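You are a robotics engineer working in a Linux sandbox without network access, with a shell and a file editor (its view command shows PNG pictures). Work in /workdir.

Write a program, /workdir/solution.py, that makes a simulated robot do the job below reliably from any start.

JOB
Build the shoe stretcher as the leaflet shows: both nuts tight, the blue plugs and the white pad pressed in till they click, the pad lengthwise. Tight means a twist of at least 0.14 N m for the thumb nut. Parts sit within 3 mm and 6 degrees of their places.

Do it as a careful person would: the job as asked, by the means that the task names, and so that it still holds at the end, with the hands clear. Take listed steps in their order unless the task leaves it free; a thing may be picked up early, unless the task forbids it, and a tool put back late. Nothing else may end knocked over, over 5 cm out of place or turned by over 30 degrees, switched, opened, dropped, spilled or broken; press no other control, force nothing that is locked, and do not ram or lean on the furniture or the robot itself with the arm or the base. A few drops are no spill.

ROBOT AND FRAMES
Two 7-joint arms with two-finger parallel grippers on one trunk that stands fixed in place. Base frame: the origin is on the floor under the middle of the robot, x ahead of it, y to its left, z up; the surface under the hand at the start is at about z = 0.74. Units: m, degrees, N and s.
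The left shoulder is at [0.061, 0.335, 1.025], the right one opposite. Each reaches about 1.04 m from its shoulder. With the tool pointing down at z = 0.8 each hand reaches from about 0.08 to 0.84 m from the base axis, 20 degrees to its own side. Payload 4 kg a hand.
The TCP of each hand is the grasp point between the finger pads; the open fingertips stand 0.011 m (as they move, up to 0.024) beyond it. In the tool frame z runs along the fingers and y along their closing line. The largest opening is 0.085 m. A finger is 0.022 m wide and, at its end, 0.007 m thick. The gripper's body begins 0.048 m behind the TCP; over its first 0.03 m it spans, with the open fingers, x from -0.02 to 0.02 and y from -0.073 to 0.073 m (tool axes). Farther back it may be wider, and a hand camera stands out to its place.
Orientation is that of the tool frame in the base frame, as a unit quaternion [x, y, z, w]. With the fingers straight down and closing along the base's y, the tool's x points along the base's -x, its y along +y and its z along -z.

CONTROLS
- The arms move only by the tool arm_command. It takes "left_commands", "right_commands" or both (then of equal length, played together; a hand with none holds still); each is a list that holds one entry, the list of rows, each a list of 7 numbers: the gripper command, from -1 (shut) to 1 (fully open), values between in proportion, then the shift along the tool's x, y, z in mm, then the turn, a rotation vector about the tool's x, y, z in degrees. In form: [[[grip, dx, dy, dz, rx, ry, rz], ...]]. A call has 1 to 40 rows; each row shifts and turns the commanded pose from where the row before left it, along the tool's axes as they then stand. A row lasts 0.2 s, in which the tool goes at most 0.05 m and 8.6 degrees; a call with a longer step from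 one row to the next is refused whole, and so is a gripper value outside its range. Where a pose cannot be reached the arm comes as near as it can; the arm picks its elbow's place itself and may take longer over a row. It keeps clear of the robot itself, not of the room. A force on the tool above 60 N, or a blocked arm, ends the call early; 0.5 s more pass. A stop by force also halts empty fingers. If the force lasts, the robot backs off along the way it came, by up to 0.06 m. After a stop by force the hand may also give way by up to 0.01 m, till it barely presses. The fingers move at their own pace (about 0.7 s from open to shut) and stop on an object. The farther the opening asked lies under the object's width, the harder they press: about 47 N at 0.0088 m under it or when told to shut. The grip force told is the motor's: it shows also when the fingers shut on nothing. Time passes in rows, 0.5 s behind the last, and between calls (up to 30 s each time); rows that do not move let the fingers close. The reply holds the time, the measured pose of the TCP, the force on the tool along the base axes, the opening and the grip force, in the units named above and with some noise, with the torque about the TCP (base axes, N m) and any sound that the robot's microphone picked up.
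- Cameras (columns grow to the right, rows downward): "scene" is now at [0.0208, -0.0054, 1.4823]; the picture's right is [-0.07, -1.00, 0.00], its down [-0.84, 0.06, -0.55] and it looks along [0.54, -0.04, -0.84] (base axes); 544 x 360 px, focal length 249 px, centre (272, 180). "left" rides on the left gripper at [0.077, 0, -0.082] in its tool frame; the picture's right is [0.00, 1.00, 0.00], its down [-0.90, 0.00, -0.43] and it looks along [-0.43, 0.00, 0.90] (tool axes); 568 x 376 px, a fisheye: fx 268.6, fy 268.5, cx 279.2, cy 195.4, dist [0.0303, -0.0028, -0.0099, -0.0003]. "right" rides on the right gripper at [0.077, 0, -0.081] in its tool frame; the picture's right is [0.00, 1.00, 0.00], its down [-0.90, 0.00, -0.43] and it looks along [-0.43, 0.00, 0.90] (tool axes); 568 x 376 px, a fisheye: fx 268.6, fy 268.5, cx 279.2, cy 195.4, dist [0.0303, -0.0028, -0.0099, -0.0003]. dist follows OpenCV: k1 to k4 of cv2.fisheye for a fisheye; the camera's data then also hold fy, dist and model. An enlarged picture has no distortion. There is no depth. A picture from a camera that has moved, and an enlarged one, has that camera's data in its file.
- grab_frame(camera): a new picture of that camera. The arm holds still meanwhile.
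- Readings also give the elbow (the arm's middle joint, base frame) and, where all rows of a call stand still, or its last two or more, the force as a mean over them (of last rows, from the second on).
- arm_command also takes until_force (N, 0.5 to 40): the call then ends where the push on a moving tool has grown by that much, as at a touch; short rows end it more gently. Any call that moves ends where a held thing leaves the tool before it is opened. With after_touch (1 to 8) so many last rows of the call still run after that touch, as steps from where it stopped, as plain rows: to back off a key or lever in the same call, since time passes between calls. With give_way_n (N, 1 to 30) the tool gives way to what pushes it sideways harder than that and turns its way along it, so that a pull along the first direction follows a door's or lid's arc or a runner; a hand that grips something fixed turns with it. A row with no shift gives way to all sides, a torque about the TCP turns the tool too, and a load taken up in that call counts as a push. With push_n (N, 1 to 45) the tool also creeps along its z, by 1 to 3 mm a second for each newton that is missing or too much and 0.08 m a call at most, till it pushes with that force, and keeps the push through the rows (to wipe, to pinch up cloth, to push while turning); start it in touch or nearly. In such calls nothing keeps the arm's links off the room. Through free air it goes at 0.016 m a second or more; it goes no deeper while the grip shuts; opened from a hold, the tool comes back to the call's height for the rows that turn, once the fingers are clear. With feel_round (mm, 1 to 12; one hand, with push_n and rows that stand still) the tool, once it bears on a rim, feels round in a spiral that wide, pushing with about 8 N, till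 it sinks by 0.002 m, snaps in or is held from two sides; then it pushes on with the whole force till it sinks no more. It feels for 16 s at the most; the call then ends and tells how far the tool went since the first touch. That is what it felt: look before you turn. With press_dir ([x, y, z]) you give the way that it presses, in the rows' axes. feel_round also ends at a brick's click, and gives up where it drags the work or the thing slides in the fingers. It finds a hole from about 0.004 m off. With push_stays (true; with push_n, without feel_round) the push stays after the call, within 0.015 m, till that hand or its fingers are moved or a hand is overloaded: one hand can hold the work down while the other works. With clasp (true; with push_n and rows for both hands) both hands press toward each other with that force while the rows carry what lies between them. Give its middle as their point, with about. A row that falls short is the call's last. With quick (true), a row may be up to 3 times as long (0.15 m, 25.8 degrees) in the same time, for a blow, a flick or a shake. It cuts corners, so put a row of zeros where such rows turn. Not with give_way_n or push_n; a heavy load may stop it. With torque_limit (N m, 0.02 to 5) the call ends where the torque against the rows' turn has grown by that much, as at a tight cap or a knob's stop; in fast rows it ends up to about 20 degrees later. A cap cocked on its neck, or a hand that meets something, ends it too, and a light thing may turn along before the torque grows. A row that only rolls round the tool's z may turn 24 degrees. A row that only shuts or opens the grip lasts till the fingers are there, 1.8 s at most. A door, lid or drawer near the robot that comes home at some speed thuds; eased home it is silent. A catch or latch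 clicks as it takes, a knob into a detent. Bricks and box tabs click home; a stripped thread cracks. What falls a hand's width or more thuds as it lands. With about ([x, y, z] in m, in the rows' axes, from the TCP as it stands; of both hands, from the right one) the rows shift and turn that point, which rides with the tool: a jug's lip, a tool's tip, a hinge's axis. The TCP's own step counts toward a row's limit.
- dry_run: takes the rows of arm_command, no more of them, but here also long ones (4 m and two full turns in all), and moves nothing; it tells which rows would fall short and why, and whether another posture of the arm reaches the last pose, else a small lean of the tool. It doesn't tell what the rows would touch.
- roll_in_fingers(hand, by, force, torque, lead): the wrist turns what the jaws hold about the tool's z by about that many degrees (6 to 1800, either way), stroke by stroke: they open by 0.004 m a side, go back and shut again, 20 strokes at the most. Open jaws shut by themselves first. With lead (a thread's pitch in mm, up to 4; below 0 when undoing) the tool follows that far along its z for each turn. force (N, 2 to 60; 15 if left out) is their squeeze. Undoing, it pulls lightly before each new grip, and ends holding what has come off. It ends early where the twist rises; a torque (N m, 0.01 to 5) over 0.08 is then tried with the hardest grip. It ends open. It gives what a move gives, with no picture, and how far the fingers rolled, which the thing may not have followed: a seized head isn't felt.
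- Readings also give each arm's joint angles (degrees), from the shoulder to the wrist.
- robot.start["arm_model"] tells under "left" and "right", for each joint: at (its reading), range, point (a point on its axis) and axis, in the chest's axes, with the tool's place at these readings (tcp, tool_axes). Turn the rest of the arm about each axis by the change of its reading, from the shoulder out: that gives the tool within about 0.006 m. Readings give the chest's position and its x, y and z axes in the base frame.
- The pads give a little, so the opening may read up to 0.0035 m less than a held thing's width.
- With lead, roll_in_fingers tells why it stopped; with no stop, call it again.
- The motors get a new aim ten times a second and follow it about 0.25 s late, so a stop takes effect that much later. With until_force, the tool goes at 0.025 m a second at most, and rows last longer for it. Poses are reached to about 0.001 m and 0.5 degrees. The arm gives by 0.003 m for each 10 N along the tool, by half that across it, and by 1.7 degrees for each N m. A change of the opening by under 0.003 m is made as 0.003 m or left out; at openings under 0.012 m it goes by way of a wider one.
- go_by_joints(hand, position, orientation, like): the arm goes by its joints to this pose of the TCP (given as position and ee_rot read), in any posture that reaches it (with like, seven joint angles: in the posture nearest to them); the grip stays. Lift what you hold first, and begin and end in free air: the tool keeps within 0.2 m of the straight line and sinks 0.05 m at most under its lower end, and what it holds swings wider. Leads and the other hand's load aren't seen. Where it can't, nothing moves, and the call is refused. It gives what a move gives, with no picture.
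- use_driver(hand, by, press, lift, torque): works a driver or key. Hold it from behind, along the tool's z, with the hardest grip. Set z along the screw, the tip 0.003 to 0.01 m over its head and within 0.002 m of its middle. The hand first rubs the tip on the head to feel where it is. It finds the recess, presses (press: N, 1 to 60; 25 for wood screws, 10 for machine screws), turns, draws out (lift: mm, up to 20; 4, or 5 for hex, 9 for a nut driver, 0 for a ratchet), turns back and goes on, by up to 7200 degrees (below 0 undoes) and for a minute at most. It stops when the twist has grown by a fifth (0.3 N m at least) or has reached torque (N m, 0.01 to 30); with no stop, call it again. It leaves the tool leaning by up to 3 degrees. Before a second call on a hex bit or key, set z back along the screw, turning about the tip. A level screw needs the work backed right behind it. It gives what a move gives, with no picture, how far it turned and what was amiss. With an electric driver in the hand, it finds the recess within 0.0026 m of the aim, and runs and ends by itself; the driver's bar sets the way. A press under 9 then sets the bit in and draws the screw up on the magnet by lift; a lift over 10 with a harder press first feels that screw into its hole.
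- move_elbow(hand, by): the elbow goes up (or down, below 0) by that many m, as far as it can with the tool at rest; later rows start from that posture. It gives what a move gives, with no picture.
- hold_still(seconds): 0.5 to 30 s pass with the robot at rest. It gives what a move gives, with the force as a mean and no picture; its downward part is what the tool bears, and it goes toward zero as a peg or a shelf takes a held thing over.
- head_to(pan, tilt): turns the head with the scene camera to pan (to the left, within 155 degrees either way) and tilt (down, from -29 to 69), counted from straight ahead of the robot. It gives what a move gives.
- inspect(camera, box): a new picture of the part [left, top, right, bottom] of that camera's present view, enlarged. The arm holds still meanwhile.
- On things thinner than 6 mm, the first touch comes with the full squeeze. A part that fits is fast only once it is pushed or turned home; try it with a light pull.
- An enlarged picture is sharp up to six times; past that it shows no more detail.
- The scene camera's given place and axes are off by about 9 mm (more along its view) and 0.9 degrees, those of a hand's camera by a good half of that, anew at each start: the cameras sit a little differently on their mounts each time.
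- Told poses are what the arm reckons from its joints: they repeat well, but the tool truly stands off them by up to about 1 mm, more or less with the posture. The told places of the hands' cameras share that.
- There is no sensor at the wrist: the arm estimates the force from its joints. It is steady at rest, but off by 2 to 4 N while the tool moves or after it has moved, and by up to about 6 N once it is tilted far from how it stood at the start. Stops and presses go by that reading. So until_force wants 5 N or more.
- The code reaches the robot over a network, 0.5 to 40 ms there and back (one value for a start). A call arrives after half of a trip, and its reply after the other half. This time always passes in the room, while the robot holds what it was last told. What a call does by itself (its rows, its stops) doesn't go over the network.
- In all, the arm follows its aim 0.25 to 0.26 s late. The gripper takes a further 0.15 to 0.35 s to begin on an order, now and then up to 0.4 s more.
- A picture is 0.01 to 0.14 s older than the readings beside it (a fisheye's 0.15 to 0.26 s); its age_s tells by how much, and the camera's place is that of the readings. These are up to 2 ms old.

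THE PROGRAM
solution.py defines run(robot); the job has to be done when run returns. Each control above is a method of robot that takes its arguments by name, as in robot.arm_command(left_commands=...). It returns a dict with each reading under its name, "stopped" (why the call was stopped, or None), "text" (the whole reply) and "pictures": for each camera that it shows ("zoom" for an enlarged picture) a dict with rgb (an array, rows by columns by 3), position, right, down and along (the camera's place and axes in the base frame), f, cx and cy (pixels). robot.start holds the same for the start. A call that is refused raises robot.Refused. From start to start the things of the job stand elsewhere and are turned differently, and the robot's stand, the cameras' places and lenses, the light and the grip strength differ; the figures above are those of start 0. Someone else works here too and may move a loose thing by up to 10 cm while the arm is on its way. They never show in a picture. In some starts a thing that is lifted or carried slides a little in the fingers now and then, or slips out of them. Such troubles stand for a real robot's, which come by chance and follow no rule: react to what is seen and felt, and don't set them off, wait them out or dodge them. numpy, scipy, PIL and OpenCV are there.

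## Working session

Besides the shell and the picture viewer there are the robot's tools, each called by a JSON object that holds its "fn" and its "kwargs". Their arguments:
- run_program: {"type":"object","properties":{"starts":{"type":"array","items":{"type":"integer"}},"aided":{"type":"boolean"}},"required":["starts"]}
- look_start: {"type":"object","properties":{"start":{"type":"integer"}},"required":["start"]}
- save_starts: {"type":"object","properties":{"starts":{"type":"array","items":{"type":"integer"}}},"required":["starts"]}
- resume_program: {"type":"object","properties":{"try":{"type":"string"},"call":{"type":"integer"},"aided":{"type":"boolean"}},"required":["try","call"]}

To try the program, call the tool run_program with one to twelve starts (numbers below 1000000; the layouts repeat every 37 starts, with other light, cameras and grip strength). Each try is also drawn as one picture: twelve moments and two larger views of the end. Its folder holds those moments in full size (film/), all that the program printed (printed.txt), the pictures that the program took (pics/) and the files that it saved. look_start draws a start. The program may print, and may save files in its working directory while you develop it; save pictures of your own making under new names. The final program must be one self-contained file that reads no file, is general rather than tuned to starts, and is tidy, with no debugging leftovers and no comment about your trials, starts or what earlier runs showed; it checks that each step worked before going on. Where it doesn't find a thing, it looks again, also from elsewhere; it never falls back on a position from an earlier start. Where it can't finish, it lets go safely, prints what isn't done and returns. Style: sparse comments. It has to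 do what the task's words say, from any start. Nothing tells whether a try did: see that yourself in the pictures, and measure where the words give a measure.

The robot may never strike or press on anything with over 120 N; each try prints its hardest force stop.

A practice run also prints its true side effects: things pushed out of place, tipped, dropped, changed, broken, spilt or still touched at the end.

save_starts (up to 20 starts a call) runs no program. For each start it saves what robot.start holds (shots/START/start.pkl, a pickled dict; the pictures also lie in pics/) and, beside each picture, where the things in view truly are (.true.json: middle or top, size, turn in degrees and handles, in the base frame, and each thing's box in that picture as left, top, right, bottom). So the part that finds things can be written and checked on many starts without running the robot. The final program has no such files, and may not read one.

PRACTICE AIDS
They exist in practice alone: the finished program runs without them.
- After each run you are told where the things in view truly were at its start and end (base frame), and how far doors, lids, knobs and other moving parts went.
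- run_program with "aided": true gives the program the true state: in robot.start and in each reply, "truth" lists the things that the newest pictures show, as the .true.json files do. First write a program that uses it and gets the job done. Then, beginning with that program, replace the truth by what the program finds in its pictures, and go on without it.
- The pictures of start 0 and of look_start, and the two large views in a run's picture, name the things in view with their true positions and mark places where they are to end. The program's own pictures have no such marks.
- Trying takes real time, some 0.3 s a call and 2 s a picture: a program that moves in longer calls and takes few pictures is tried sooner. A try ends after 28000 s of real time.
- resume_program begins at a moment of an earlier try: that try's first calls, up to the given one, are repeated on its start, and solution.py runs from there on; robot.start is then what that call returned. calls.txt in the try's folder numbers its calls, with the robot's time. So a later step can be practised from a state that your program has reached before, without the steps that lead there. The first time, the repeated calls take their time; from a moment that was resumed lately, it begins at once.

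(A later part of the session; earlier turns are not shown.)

View /workdir/v/a.png

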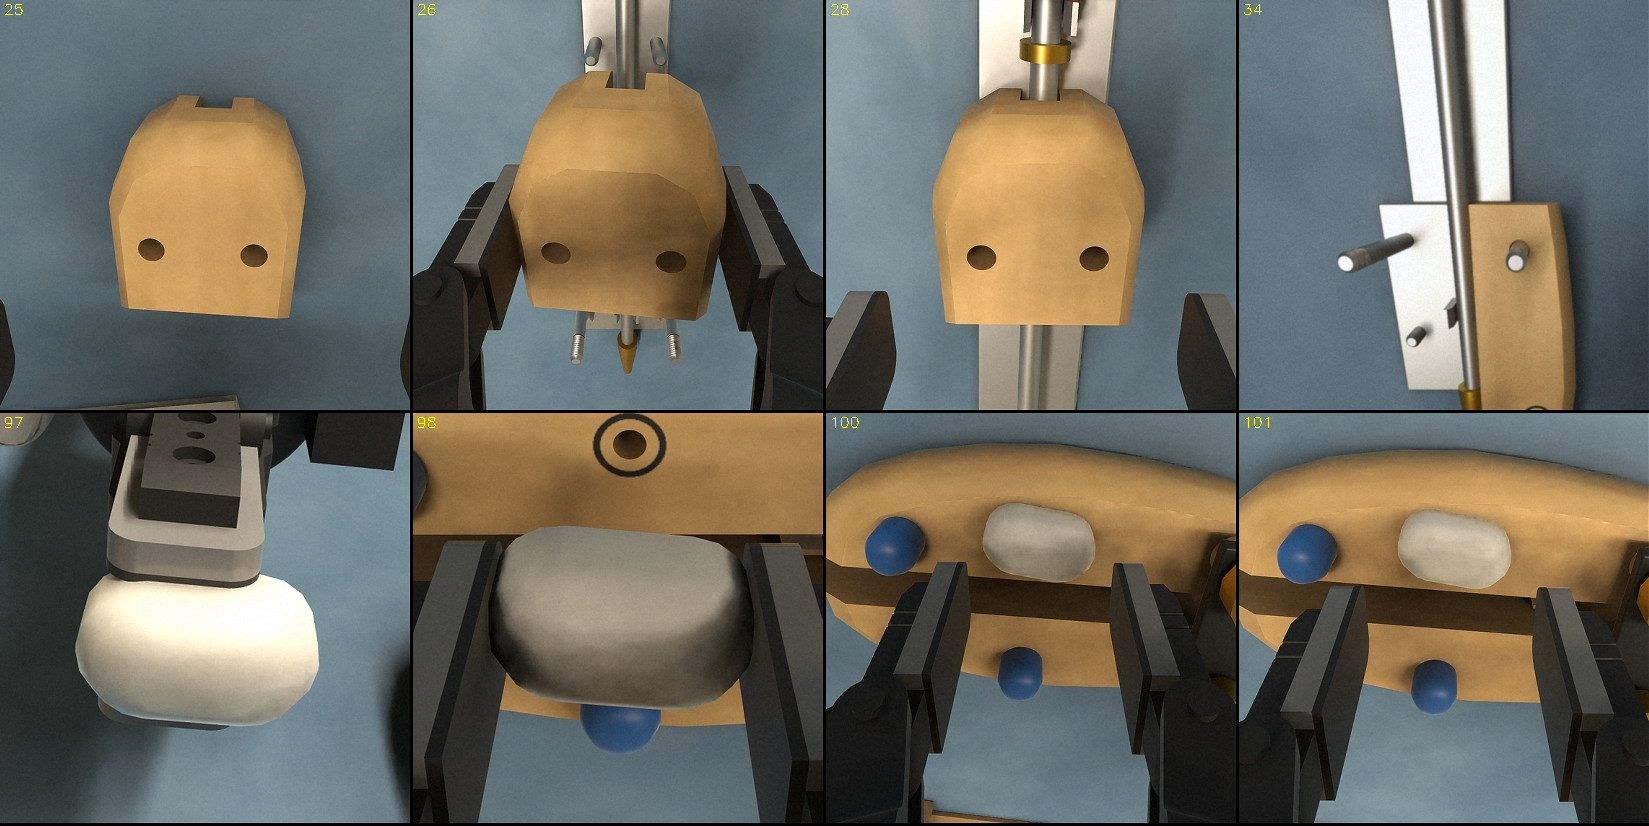

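```bash
cd /workdir && wc -l src/*.py && cat src/a_base.py src/b_kin.py
```

```text
   84 src/a_base.py
   59 src/b_kin.py
  176 src/c_vision.py
  227 src/d_shapes.py
  221 src/e_world.py
  182 src/f_hand.py
  265 src/g_plan.py
  512 src/h_job.py
 1726 total
import collections
import contextlib
import functools
import itertools

import cv2
import numpy as np
from scipy import ndimage
from scipy.spatial import ConvexHull, cKDTree
from scipy.spatial.transform import Rotation

# Lengths are in mm, angles in degrees; poses are 4 x 4 matrices.
TABLE = 740.0
HANDS = ("left", "right")
X, Y, Z = np.eye(3)


class Trouble(Exception):
    """A step went wrong and may be tried again; `lost` is a thing that has to be looked for first."""

    def __init__(self, text, lost=None):
        super().__init__(text)
        self.lost = lost


def unit(v):
    v = np.asarray(v, float)
    return v / np.maximum(np.linalg.norm(v, axis=-1, keepdims=True), 1e-12)


def shift(x=0.0, y=0.0, z=0.0):
    T = np.eye(4)
    T[:3, 3] = x, y, z
    return T


def turn(axis, degrees=1.0):
    T = np.eye(4)
    T[:3, :3] = cv2.Rodrigues(np.radians(np.asarray(axis, float) * degrees))[0]
    return T


def frame(origin, y, z):
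    T = shift(*origin)
    T[:3, :3] = np.column_stack([np.cross(y, z), y, z])
    return T


def inv(T):
    return np.linalg.inv(T)


def apply(T, points):
    return np.asarray(points, float) @ T[:3, :3].T + T[:3, 3]


def rotvec(T):
    return Rotation.from_matrix(T[:3, :3]).as_rotvec(degrees=True)


def gap(A, B):
    return np.linalg.norm(A[:3, 3] - B[:3, 3]), np.linalg.norm(rotvec(inv(A) @ B))


def angle(a, b):
    return np.degrees(np.arccos(np.clip(unit(a) @ unit(b), -1, 1)))


def swing(a, b):
    return turn(unit(np.cross(a, b)), angle(a, b))


def heading(v):
    return np.degrees(np.arctan2(v[1], v[0]))


def wrap(degrees):
    return (degrees + 180) % 360 - 180


def pointing_down(position, yaw):
    return shift(*position) @ turn(Z, yaw) @ turn(X, 180)


# ---------------------------------------------------------------- arms

UPPER_ARM, FOREARM, WRIST = 420.8, 314.3, 309.5
LIMITS = np.array([175.0, 126.0, 175.0, 145.0, 175.0, 117.0, 175.0])
SIDE = {"left": 1, "right": -1}
JOINT_SIGNS = {"left": np.array([-1, 1, 1, 1, 1, 1, 1]), "right": np.array([1, 1, -1, 1, -1, 1, -1])}
SWIVELS = np.arange(-100.0, 101.0, 5.0)


def shoulder(hand):
    return np.array([60.0, 330.0 * SIDE[hand], 1024.8])


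def zyz(R, sign):
    return np.degrees(np.stack([np.arctan2(sign * R[:, 1, 2], sign * R[:, 0, 2]),
                                sign * np.arccos(np.clip(R[:, 2, 2], -1, 1)),
                                np.arctan2(sign * R[:, 2, 1], -sign * R[:, 2, 0])], 1))


def postures(hand, T):
    """Joint angles that give tool pose T, for each elbow swivel, with a cost (inf where unusable)."""
    S = shoulder(hand)
    span = T[:3, 3] - WRIST * T[:3, 2] - S
    d = np.linalg.norm(span)
    n = len(SWIVELS)
    if not 265 < d < 724:
        return np.zeros((n, 7)), np.full(n, np.inf)
    u = span / d
    up = unit(Z - u * u[2])
    out = np.outer(np.cos(np.radians(SWIVELS)), up) + np.outer(np.sin(np.radians(SWIVELS)), np.cross(up, u) * SIDE[hand])
    along = (d * d + UPPER_ARM ** 2 - FOREARM ** 2) / (2 * d)
    elbow = u * along + out * np.sqrt(UPPER_ARM ** 2 - along ** 2)
    upper, fore = elbow / UPPER_ARM, (span - elbow) / FOREARM
    hinge = unit(np.cross(upper, fore))
    bend = np.degrees(np.arccos((upper * fore).sum(1)))
    R3 = np.stack([np.cross(hinge, upper), hinge, upper], 2)
    R4 = np.stack([np.cross(hinge, fore), hinge, fore], 2)
    wrist = zyz(R4.transpose(0, 2, 1) @ (T[:3, :3] * [-1, -1, 1]), 1)
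    q = np.column_stack([zyz(R3, 1), bend, wrist]) * JOINT_SIGNS[hand]
    room = LIMITS - np.abs(q)
    elbow += S
    cost = ((SWIVELS - 10) / 50) ** 2 + (np.clip(1 - room / 30, 0, None) ** 2).sum(1) * 3 + (max(d - 680, 0) / 35) ** 2
    # An upper arm that leans back past the vertical may come out with the shoulder flipped.
    forward = angle(u, Z) - np.degrees(np.arccos(along / UPPER_ARM))
    cost += (np.clip(1 - q[:, 5] / 25, 0, None) ** 2 + max(1 - forward / 25, 0) ** 2 * 2) * 4
    bad = (forward < 4) | (room.min(1) < 6) | (elbow[:, 2] < TABLE + 230) | (elbow[:, 1] * SIDE[hand] > 700)
    bad |= (elbow[:, 1] * SIDE[hand] < 170) & (elbow[:, 0] < 220)
    return q, np.where(bad, np.inf, cost)


def strain(hand, T):
    return postures(hand, T)[1].min()


def best_posture(hand, T):
    q, cost = postures(hand, T)
    return q[cost.argmin()]
```

```bash
cd /workdir && cat src/c_vision.py src/d_shapes.py
```

```text
# ---------------------------------------------------------------- pictures

CAMERA_AXES = frame([0, 0, 0], unit([-0.9028, 0, -0.43]), unit([-0.43, 0, 0.9028]))

# Weights on log RGB; each tone falls from the inside of an edge to its outside.
TONES = {"dark": (-0.33, -0.34, -0.33), "warm": (1.0, 0.0, -1.0), "blue": (-1.0, -0.4, 1.4), "red": (1.0, -1.0, 0.0),
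         "pale": (1.6, 0.0, -1.2), "light": (0.33, 0.34, 0.33)}


class View:
    def __init__(self, picture, camera, tool, width):
        self.rgb = np.asarray(picture["rgb"])
        self.f, self.centre = picture["f"], np.array([picture["cx"], picture["cy"]]) - 0.5
        self.camera, self.tool, self.width = camera, tool, width
        self.log = np.log(self.rgb.astype(np.float32) + 12)
        self.cache = {}

    @property
    def eye(self):
        return self.camera[:3, 3]

    def project(self, points):
        c = (points - self.eye) @ self.camera[:3, :3]
        return c[..., :2] / np.maximum(c[..., 2:], 1.0) * self.f + self.centre

    def on_plane(self, pixels, z):
        ray = (np.asarray(pixels, float) - self.centre) / self.f @ self.camera[:3, :2].T + self.camera[:3, 2]
        return self.eye + ray * (z - self.eye[2]) / np.minimum(ray[..., 2:], -1e-3)

    def scale(self, point):
        return self.f / max((point - self.eye) @ self.camera[:3, 2], 20.0)

    def holds(self, pixels, margin=3):
        return ((pixels > margin) & (pixels < np.array(self.rgb.shape[1::-1]) - 1 - margin)).all(-1)

    def tone(self, name, blur):
        key = name, round(blur * 2) / 2
        if key not in self.cache:
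            image = self.log if name == "edge" else self.log @ np.float32(TONES[name])
            self.cache[key] = cv2.GaussianBlur(image, (0, 0), max(key[1], 0.8))
        return self.cache[key]

    def fall(self, name, pixels, normals, blur):
        """How far the tone drops across each pixel along its normal; for "edge", how much the colour changes."""
        step = normals * max(1.3 * blur, 1.5)
        flat = [(pixels + s).reshape(-1, pixels.shape[-2], 2).astype(np.float32) for s in (-step, step)]
        inner, outer = (cv2.remap(self.tone(name, blur), f, None, cv2.INTER_LINEAR, borderMode=cv2.BORDER_REPLICATE)
                        for f in flat)
        fall = np.linalg.norm(inner - outer, axis=-1) * 0.7 - 0.02 if name == "edge" else inner - outer
        return fall.reshape(pixels.shape[:-1])


def in_picture(view, T, edges):
    """Pixels and outward normals of edge samples (rows of point, tangent, outward) under pose T."""
    points = apply(T, edges[:, 0])
    pixels = view.project(points)
    normals = unit(view.project(points + 0.1 * edges[:, 1] @ T[:3, :3].T) - pixels)[:, ::-1] * [1, -1]
    outward = view.project(points + 0.1 * edges[:, 2] @ T[:3, :3].T) - pixels
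    return points, pixels, normals * np.sign((normals * outward).sum(1))[:, None]


def sweep(outline, views, T, offsets, blur_mm):
    """Score the outline at pose T moved by each offset."""
    total, count = np.zeros(len(offsets)), 0
    for view in views:
        for tone, edges in outline(view, T):
            if len(edges):
                points, _, normals = in_picture(view, T, edges)
                pixels = view.project(points + offsets[:, None])
                fall = view.fall(tone, pixels, normals, blur_mm * view.scale(points.mean(0)))
                total += (np.tanh(fall / 0.35) * view.holds(pixels)).sum(1)
                count += len(edges)
    return total / max(count, 1)


def nudged(T, step, pivot):
    return shift(*(pivot + step[:3])) @ turn(step[3:]) @ shift(*-pivot) @ T


def edge_errors(outline, views, T, pivot, reach):
    """For each visible edge sample: its distance to the edge in the picture, its contrast and its Jacobian."""
    rows = [np.zeros((0, 9))]
    for view in views:
        for tone, edges in outline(view, T):
            points, pixels, normals = in_picture(view, T, edges)
            keep = view.holds(pixels)
            if not keep.any():
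                continue
            points, pixels, normals = points[keep], pixels[keep], normals[keep]
            scale = view.scale(points.mean(0))
            span = max(reach * scale, 2.5)
            steps = np.linspace(-span, span, 61)
            fall = view.fall(tone, pixels[:, None] + normals[:, None] * steps[:, None], normals[:, None], max(1.0, span / 20))
            best = (fall * (1 - 0.4 * (steps / span) ** 2)).argmax(1)
            contrast = fall[np.arange(len(best)), best] * (best % 60 > 0)
            moves = np.concatenate([np.broadcast_to(np.eye(3), (len(points), 3, 3)),
                                    np.radians(np.cross(np.eye(3), (points - pivot)[:, None]))], 1)
            slope = ((view.project(points[:, None] + 0.01 * moves) - pixels[:, None]) * normals[:, None]).sum(2) * 100
            rows.append(np.column_stack([steps[best] / scale, contrast, np.full(len(best), scale), slope / scale]))
    rows = np.concatenate(rows)
    return rows[:, 0], rows[:, 1], rows[:, 2], rows[:, 3:]


def refine(outline, views, T, slack, reaches=(4, 2, 1, 0.7), pivot=None):
    """Pull an outline onto the pictures' edges. Returns the pose and the share of the outline that is confirmed."""
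    start, total = T, np.zeros(6)
    pivot = T[:3, 3] if pivot is None else pivot
    stiffness = np.diag(1 / np.square(slack, dtype=float))
    share = 0.0
    for reach in reaches:
        error, contrast, scale, slope = edge_errors(outline, views, T, pivot + total[:3], reach)
        if len(error) < 10:
            return T, 0.0
        trust = np.clip(contrast / 0.2, 0, 1) ** 2 * min(1.0, 40 / len(error)) / 0.15 ** 2
        step = np.zeros(6)
        for width in np.geomspace(reach, reach / 5, 6):
            weight = trust / (1 + ((error - slope @ step) / np.maximum(width, 0.6 / scale)) ** 2) ** 2
            step = np.linalg.solve(slope.T * weight @ slope + stiffness, slope.T @ (weight * error) - stiffness @ total)
        total += step
        T = nudged(start, total, pivot)
        share = np.mean((np.abs(error - slope @ step) < np.maximum(0.5, 1.3 / scale)) & (contrast > 0.06))
    return T, share


def grid(*axes):
    return np.array(list(itertools.product(*axes)), float)


def line_edge(a, b, outward, count):
    a, b = np.array(a, float), np.array(b, float)
    return np.array([[a + (b - a) * t, unit(b - a), outward] for t in np.linspace(0, 1, count)])


# ---------------------------------------------------------------- the gripper

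OPEN = 85.2
FINGER_BOXES = 12

# Edges of a fingertip: x across, y outward from the pad's face, z from the tip.
FINGER_EDGES = np.concatenate([line_edge(*edge, 12) for edge in (
    ((-6, 0.19, 0.34), (6, 0.19, 0.34), (0, -1, 1)),
    ((-10.93, 0.19, -6), (-10.93, 0.19, -35), (-1, -1, 0)),
    ((10.09, 1.5, -1.65), (10.09, 6, -1.65), (1, 0, 1)),
    ((11.13, 6.79, -5), (11.13, 6.79, -10), (1, 1, 0)),
    ((11.13, 6.79, -14), (11.13, 6.79, -35), (-1, -1, 0)),
    ((-11.18, 0.5, -37.1), (-11.18, 2.8, -37.1), (-1, 0, -1)),
    ((10.92, 2, -37.1), (10.92, 6, -37.1), (0, 0, 1)),
    ((7.16, 13.76, -25), (7.16, 13.76, -34), (1, 1, 0)))])


def fingertip(width):
    """How far the fingertips stand beyond the TCP at this opening."""
    return np.sqrt(57.49 ** 2 - (width / 2 - 5.7) ** 2) - 33.0


def finger_outline(view, T):
    edges = FINGER_EDGES.copy()
    edges[:, 0] += [0, view.width / 2, fingertip(view.width)]
    return [("dark", np.concatenate([edges, edges * [1, -1, 1]]))]


def gripper_boxes(width):
    """The hand as boxes in the tool frame, each a low and a high corner: the two pads, the rest of the fingers, the body."""
    y, z = width / 2, fingertip(width)
    fingers = [((-11, y, z - 37), (11, y + 7, z)),
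               ((-7.5, y + 7, z - 19), (7.5, y + 11, z - 12)),
               ((-7.5, y + 7, z - 42), (7.5, y + 14, z - 19)),
               ((-17, y + 1, z - 58), (17, y + 20, z - 42)),
               ((-12, y + 14, z - 66), (12, y + 36, z - 46)),
               ((-20, min(y, 22), -95), (20, max(y + 32, 60), z - 58))]
    boxes = [box for low, high in fingers
             for box in ((low, high), ((low[0], -high[1], low[2]), (high[0], -low[1], high[2])))]
    return np.array(boxes + [((-20, -40, -100), (20, 40, -48)), ((-38, -42, -150), (38, 42, -78)), ((30, -20, -125), (102, 20, -72)),
                             ((-47, -47, -330), (47, 47, -140)), ((0, -48, -180), (80, 48, -135))], float)


# ---------------------------------------------------------------- shapes

def ray_span(planes, eye, points):
    """Where the rays from eye (0) to points (1) enter and leave a convex body."""
    rate = (points - eye) @ planes[:, :3].T
    with np.errstate(divide="ignore", invalid="ignore"):
        t = -(planes[:, :3] @ eye + planes[:, 3]) / rate
    return np.where(rate < 0, t, 0).max(1), np.where(rate >= 0, t, np.inf).min(1)


def behind_boxes(boxes, eye, points):
    t = (boxes[:, :, None] - eye) / (points - eye + 1e-9)
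    enter, leave = t.min(1).max(2), t.max(1).min(2)
    return ((enter < leave) & (enter < 1) & (leave > 0)).any(0)


class Solid:
    """A convex body. With a tone, its silhouette is looked for in pictures."""

    def __init__(self, points, tone=None):
        hull = ConvexHull(points)
        self.tone, self.corners, self.faces = tone, hull.points[hull.vertices], hull.points[hull.simplices]
        self.planes = np.unique(hull.equations.round(4), axis=0)
        folds = [(i, j, np.delete(hull.simplices[i], k)) for i, row in enumerate(hull.neighbors) for k, j in enumerate(row)
                 if i < j and not np.allclose(hull.equations[i], hull.equations[j], atol=1e-4)]
        self.sides = np.array([hull.equations[[i, j]] for i, j, _ in folds])
        self.ends = np.array([hull.points[ends] for _, _, ends in folds])

    def rim(self, eye, spacing):
        facing = self.sides @ np.append(eye, 1) > 0
        on_rim = facing[:, 0] != facing[:, 1]
        ends, outward = self.ends[on_rim], unit(self.sides[on_rim, :, :3].sum(1))
        run = ends[:, 1] - ends[:, 0]
        across = np.cross(run, unit(ends[:, 0] - eye))
        seen = np.append(0, np.cumsum(np.linalg.norm(across, axis=1) + 1e-6))
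        place = np.interp(np.arange(spacing / 2, seen[-1], spacing), seen, np.arange(len(seen)))
        k = place.astype(int)
        outward = unit(across) * np.sign((across * outward).sum(1))[:, None]
        return np.stack([ends[k, 0] + run[k] * (place - k)[:, None], unit(run[k]), outward[k]], 1)

    def surface(self, spacing):
        points = []
        for a, b, c in self.faces:
            n = int(max(np.linalg.norm(b - a), np.linalg.norm(c - a)) / spacing) + 1
            u, v = np.nonzero(np.add.outer(np.arange(n + 1), np.arange(n + 1)) <= n)
            points.append(a + np.outer(u / n, b - a) + np.outer(v / n, c - a))
        points = np.concatenate([self.corners, *points])
        return points[np.unique((points / spacing).round(), axis=0, return_index=True)[1]]


def circle(radius, count):
    a = np.arange(count) * 2 * np.pi / count
    return radius * np.column_stack([np.cos(a), np.sin(a)])


def block(x, y, z, tone=None):
    return Solid(grid(x, y, z), tone)


def loft(outline, levels, tone=None, T=np.eye(4)):
    """A solid from an outline scaled at each level (height, x scale, y scale)."""
    return Solid(apply(T, [(x * sx, y * sy, z) for z, sx, sy in levels for x, y in outline]), tone)


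def lathe(profile, tone=None, T=np.eye(4), sides=20):
    return loft(circle(1, sides), [(z, r, r) for z, r in profile], tone, T)


def round_mark(tone, centre, radius, count=20, facing=1, hollow=False):
    out = np.column_stack([circle(1, count), np.zeros(count)])
    return tone, np.stack([centre + radius * out, np.cross(Z, out), -out if hollow else out], 1), Z * facing


def path_mark(tone, corners, z, spacing):
    """Edges along a counterclockwise path on an upward face."""
    lines = []
    for a, b in itertools.pairwise(np.array([(x, y, z) for x, y in corners], float)):
        along, count = unit(b - a), int(np.linalg.norm(b - a) / spacing) + 2
        lines.append(line_edge(a + 2 * along, b - 2 * along, np.cross(along, Z), count))
    return tone, np.concatenate(lines), Z


class Shape:
    """`rests` are the faces it can lie on, from the usual to the most awkward; `spins` are the turns about z that leave it the same."""

    def __init__(self, name, colour, solids, marks=(), rests=(-Z,), spacing=3.0, spins=(0,), anchor=None):
        self.name, self.colour, self.solids, self.marks, self.spacing, self.spins = name, colour, solids, marks, spacing, spins
        self.corners = np.concatenate([solid.corners for solid in solids])
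        self.centre = (self.corners.min(0) + self.corners.max(0)) / 2
        self.anchor = self.centre if anchor is None else np.array(anchor)
        self.radius = np.linalg.norm(self.corners - self.centre, axis=1).max()
        self.small = self.radius < 40
        self.cloud = np.concatenate([solid.surface(3 if self.radius < 200 else 12) for solid in solids])
        self.rests = [self.lying_on(unit(down)) for down in rests]

    def lying_on(self, down):
        T = (turn(X, 180) if down[2] > 0.999 else swing(down, -Z)) @ shift(*-self.anchor)
        return shift(0, 0, -apply(T, self.corners)[:, 2].min()) @ T

    def edges(self, eye, plain=False):
        """What can be seen from eye, in the shape's frame, as (tone, samples); `plain` edges suit any background."""
        found = [(solid.tone, solid.rim(eye, self.spacing), solid) for solid in self.solids if solid.tone or plain]
        found += [(tone, edges, None) for tone, edges, facing in self.marks if unit(eye - edges[0, 0]) @ facing > 0.25]
        groups = {}
        for tone, edges, owner in found:
            for solid in self.solids:
                if solid is not owner and len(self.solids) > 1:
                    enter, leave = ray_span(solid.planes, eye, edges[:, 0] + 0.7 * edges[:, 2])
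                    edges = edges[(enter > leave) | ((enter > 0.995) & (owner is None))]
            groups.setdefault("edge" if plain else tone, []).append(edges)
        return [(tone, np.concatenate(edges)) for tone, edges in groups.items()]


ROUND = tuple(range(0, 360, 30))
STUD_X, STUD_Y, STUD_TOP, THREAD, DECK = 65.0, 24.0, 62.0, 11.0, 4.0
SOCKETS = {1: ((66.0, 6.0), (104.0, -2.0)), -1: ((64.0, -3.0), (108.0, 3.0))}


def make_bar():
    tops = [(x, y * side, z) for x, y, z in ((STUD_X, STUD_Y, STUD_TOP), (105, 24, 17), (-75, 14, 28)) for side in (1, -1)]
    pins = [lathe([(DECK, 3), (z - 1.5, 3), (z, 2)], T=shift(x, y), sides=10) for x, y, z in tops]
    forks = [block((x - 4, x + 4), (-7.5, 7.5), (DECK, 24)) for x in (-129, 93)]
    return Shape("stretcher bar", "any", [block((-135, 51), (-20, 20), (0, DECK)), block((51, 135), (-34, 34), (0, DECK))] + pins + forks,
                 [path_mark("warm", [(51.2, -21), (51.2, -33.8), (134.8, -33.8), (134.8, 33.8), (51.2, 33.8), (51.2, 21)], 3.8, 3),
                  path_mark("warm", [(50, 19.8), (-134.8, 19.8)], 3.8, 5), path_mark("warm", [(-134.8, -19.8), (50, -19.8)], 3.8, 5),
                  path_mark("warm", [(-134.8, 19.8), (-134.8, -19.8)], 3.8, 2), *(round_mark("edge", top, 2, 14) for top in tops)])


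def make_spindle():
    T = turn(Y, 90)
    solids = [lathe([(-175.5, 8), (-169.5, 11), (-125.5, 11), (-119.5, 8)], "red", T),
              lathe([(-107.5, 7), (-102.5, 7)], "warm", T), lathe([(-119.5, 4), (140.5, 4)], None, T, 10),
              lathe([(140.5, 6.4), (144, 6.4), (175.5, 2.7)], "warm", T)]
    shape = Shape("stretcher spindle", "red", solids, rests=[(0.026, 0, -1)], spacing=2, anchor=(-147.5, 0, 0))
    shape.rests.insert(0, shift(147.5, 0, 20))
    return shape


def make_toe(name, side):
    outline = [(0, 0), (0, 30), (40, 36.8), (72, 39), (98, 37), (123, 32), (143, 24), (156, 12), (160, 0)]
    levels = [(0, 0.985, 0.935), (5, 1, 1), (19, 0.99, 1), (28, 0.953, 0.955), (34, 0.89, 0.85)]
    marks = [round_mark("dark", [0, 0, 34], 3.4, 30), round_mark("dark", [0, 0, 0], 3.4, facing=-1)]
    for x, y in SOCKETS[side]:
        marks += [round_mark("dark", [x, y, 34], 6.5), round_mark("dark", [x, y, 34], 2.9, 12)]
    return Shape(name, "wood", [loft([(x, y * side) for x, y in outline], levels, "warm", shift(-14, -16 * side))], marks,
                 rests=[-Z, -X, -Y * side, (-0.069, side, 0), Z], spacing=5)


def make_heel():
    outline = [(x, y * side) for x, y in ((29, 27), (-9.5, 28), (-23.5, 22), (-29, 12)) for side in (1, -1)]
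    levels = [(z, s, s) for z, s in ((0, 0.95), (5, 1), (30, 1), (40, 0.93), (46, 0.8))]
    marks = [round_mark("dark", [0, y, z], 3.6, 24, facing) for y in (14, -14) for z, facing in ((46, 1), (0, -1))]
    return Shape("heel block", "wood", [loft(outline, levels, "warm", shift(-2.5))], marks,
                 rests=[-Z, X, -X, (0.026, 1, 0), (0.026, -1, 0), Z])


def make_ring(name, radius, height, bore):
    marks = [round_mark(tone, [0, 0, z], r, count, facing) for z, facing in ((height, 1), (0, -1))
             for tone, r, count in (("pale", radius, 36), ("dark", bore, 18))]
    return Shape(name, "any", [lathe([(0, radius), (height, radius)], sides=24)], marks, [-Z, X], spacing=1.5, spins=ROUND)


def make_pad():
    quarter = ((17, 0), (16.3, 4.2), (14, 7.4), (11.3, 8.9), (7.8, 9.5))
    outline = [(x * sx, y * sy) for x, y in quarter for sx in (1, -1) for sy in (1, -1)]
    levels = [(z, s, s) for z, s in ((0, 1), (8, 1), (12, 0.87), (14.5, 0.6))]
    return Shape("instep pad", "any", [loft(outline, levels, "pale"), lathe(STEM, "pale")],
                 rests=[Z, Y, (0, 9, -8.1)], spacing=1.5, spins=(0, 180))


STEM = [(-9, 1.4), (-7, 2.5), (0, 2.5)]
BAR, SPINDLE, HEEL, PAD = make_bar(), make_spindle(), make_heel(), make_pad()
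TOES = LEFT_TOE, RIGHT_TOE = make_toe("left toe half", 1), make_toe("right toe half", -1)
SPACER, NUT = make_ring("spacer ring", 8, 8, 3.5), make_ring("thumb nut", 10.75, 12, 3.3)
PLATE = Shape("link plate", "black", [block((-10.9, 10.9), (-34.9, 34.9), (0, 4.8), "dark")], spacing=2.5, spins=(0, 180))
PLUG = Shape("pressure plug", "blue", [lathe([(0, 8), (8, 8), (11.3, 6.2), (13, 3)], "blue"), lathe(STEM, "blue")],
             rests=[X, (9, 0, -6.6), Z], spacing=1.2, spins=ROUND)
RACK = Shape("rack", "wood", [block((-88, 88), (-19.5, 19.5), (0, 22), "warm")], spacing=6, spins=(0, 180))
CRADLE = Shape("cradle", "wood", [block((-16, 16), y, (0, 10), "warm") for y in ((-15, -9), (9, 15))], spacing=2, spins=(0, 180))
REST = Shape("spindle rest", "wood", [block((x - 8, x + 8), (-18, 18), (0, 21)) for x in (-93, 111)] + [block((-93, 111), (-7, 7), (0, 4))])
LEAFLET = Shape("leaflet", "any", [Solid([(x, y, z) for x, z in ((0, 0), (96, 265), (193, 0)) for y in (-210, 210)])],
                [("pale", np.concatenate([line_edge((0, -205, 0), (0, 205, 0), -X, 40)]
                                         + [line_edge((2, y, 5), (33, y, 90), Y * y / 210, 12) for y in (-210, 210)]), unit([-1, 0, 1]))])


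class Thing:
    """`seat` is its pose in the bar's frame once it is part of the stretcher; it is `fast` once snapped in or screwed down."""

    def __init__(self, shape, pose):
        self.shape, self.pose = shape, pose
        self.seat, self.fast = None, False

    @property
    def centre(self):
        return apply(self.pose, self.shape.centre)

    @property
    def cloud(self):
        return apply(self.pose, self.shape.cloud)

    @property
    def corners(self):
        return apply(self.pose, self.shape.corners)

    def hides(self, eye, points):
        if not (np.linalg.norm(np.cross(unit(points - eye), self.centre - eye), axis=1) < self.shape.radius).any():
            return False
        back = inv(self.pose)
        spans = [ray_span(solid.planes, apply(back, eye), apply(back, points)) for solid in self.shape.solids]
        return np.any([(enter < leave) & (enter < 1) for enter, leave in spans], 0)


def outline_of(shape, screens=(), plain=False):
    """The outline of a shape as far as the fingers and the things in `screens` leave it visible."""
    def outline(view, T):
        back, boxes = inv(view.tool), gripper_boxes(view.width)[:FINGER_BOXES + 2]
        groups = []
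        for tone, edges in shape.edges(apply(inv(T), view.eye), plain):
            points = apply(T, edges[:, 0] + edges[:, 2])
            hidden = behind_boxes(boxes, apply(back, view.eye), apply(back, points))
            for thing in screens:
                hidden |= thing.hides(view.eye, points)
            groups.append((tone, edges[~hidden]))
        return groups
    return outline
```

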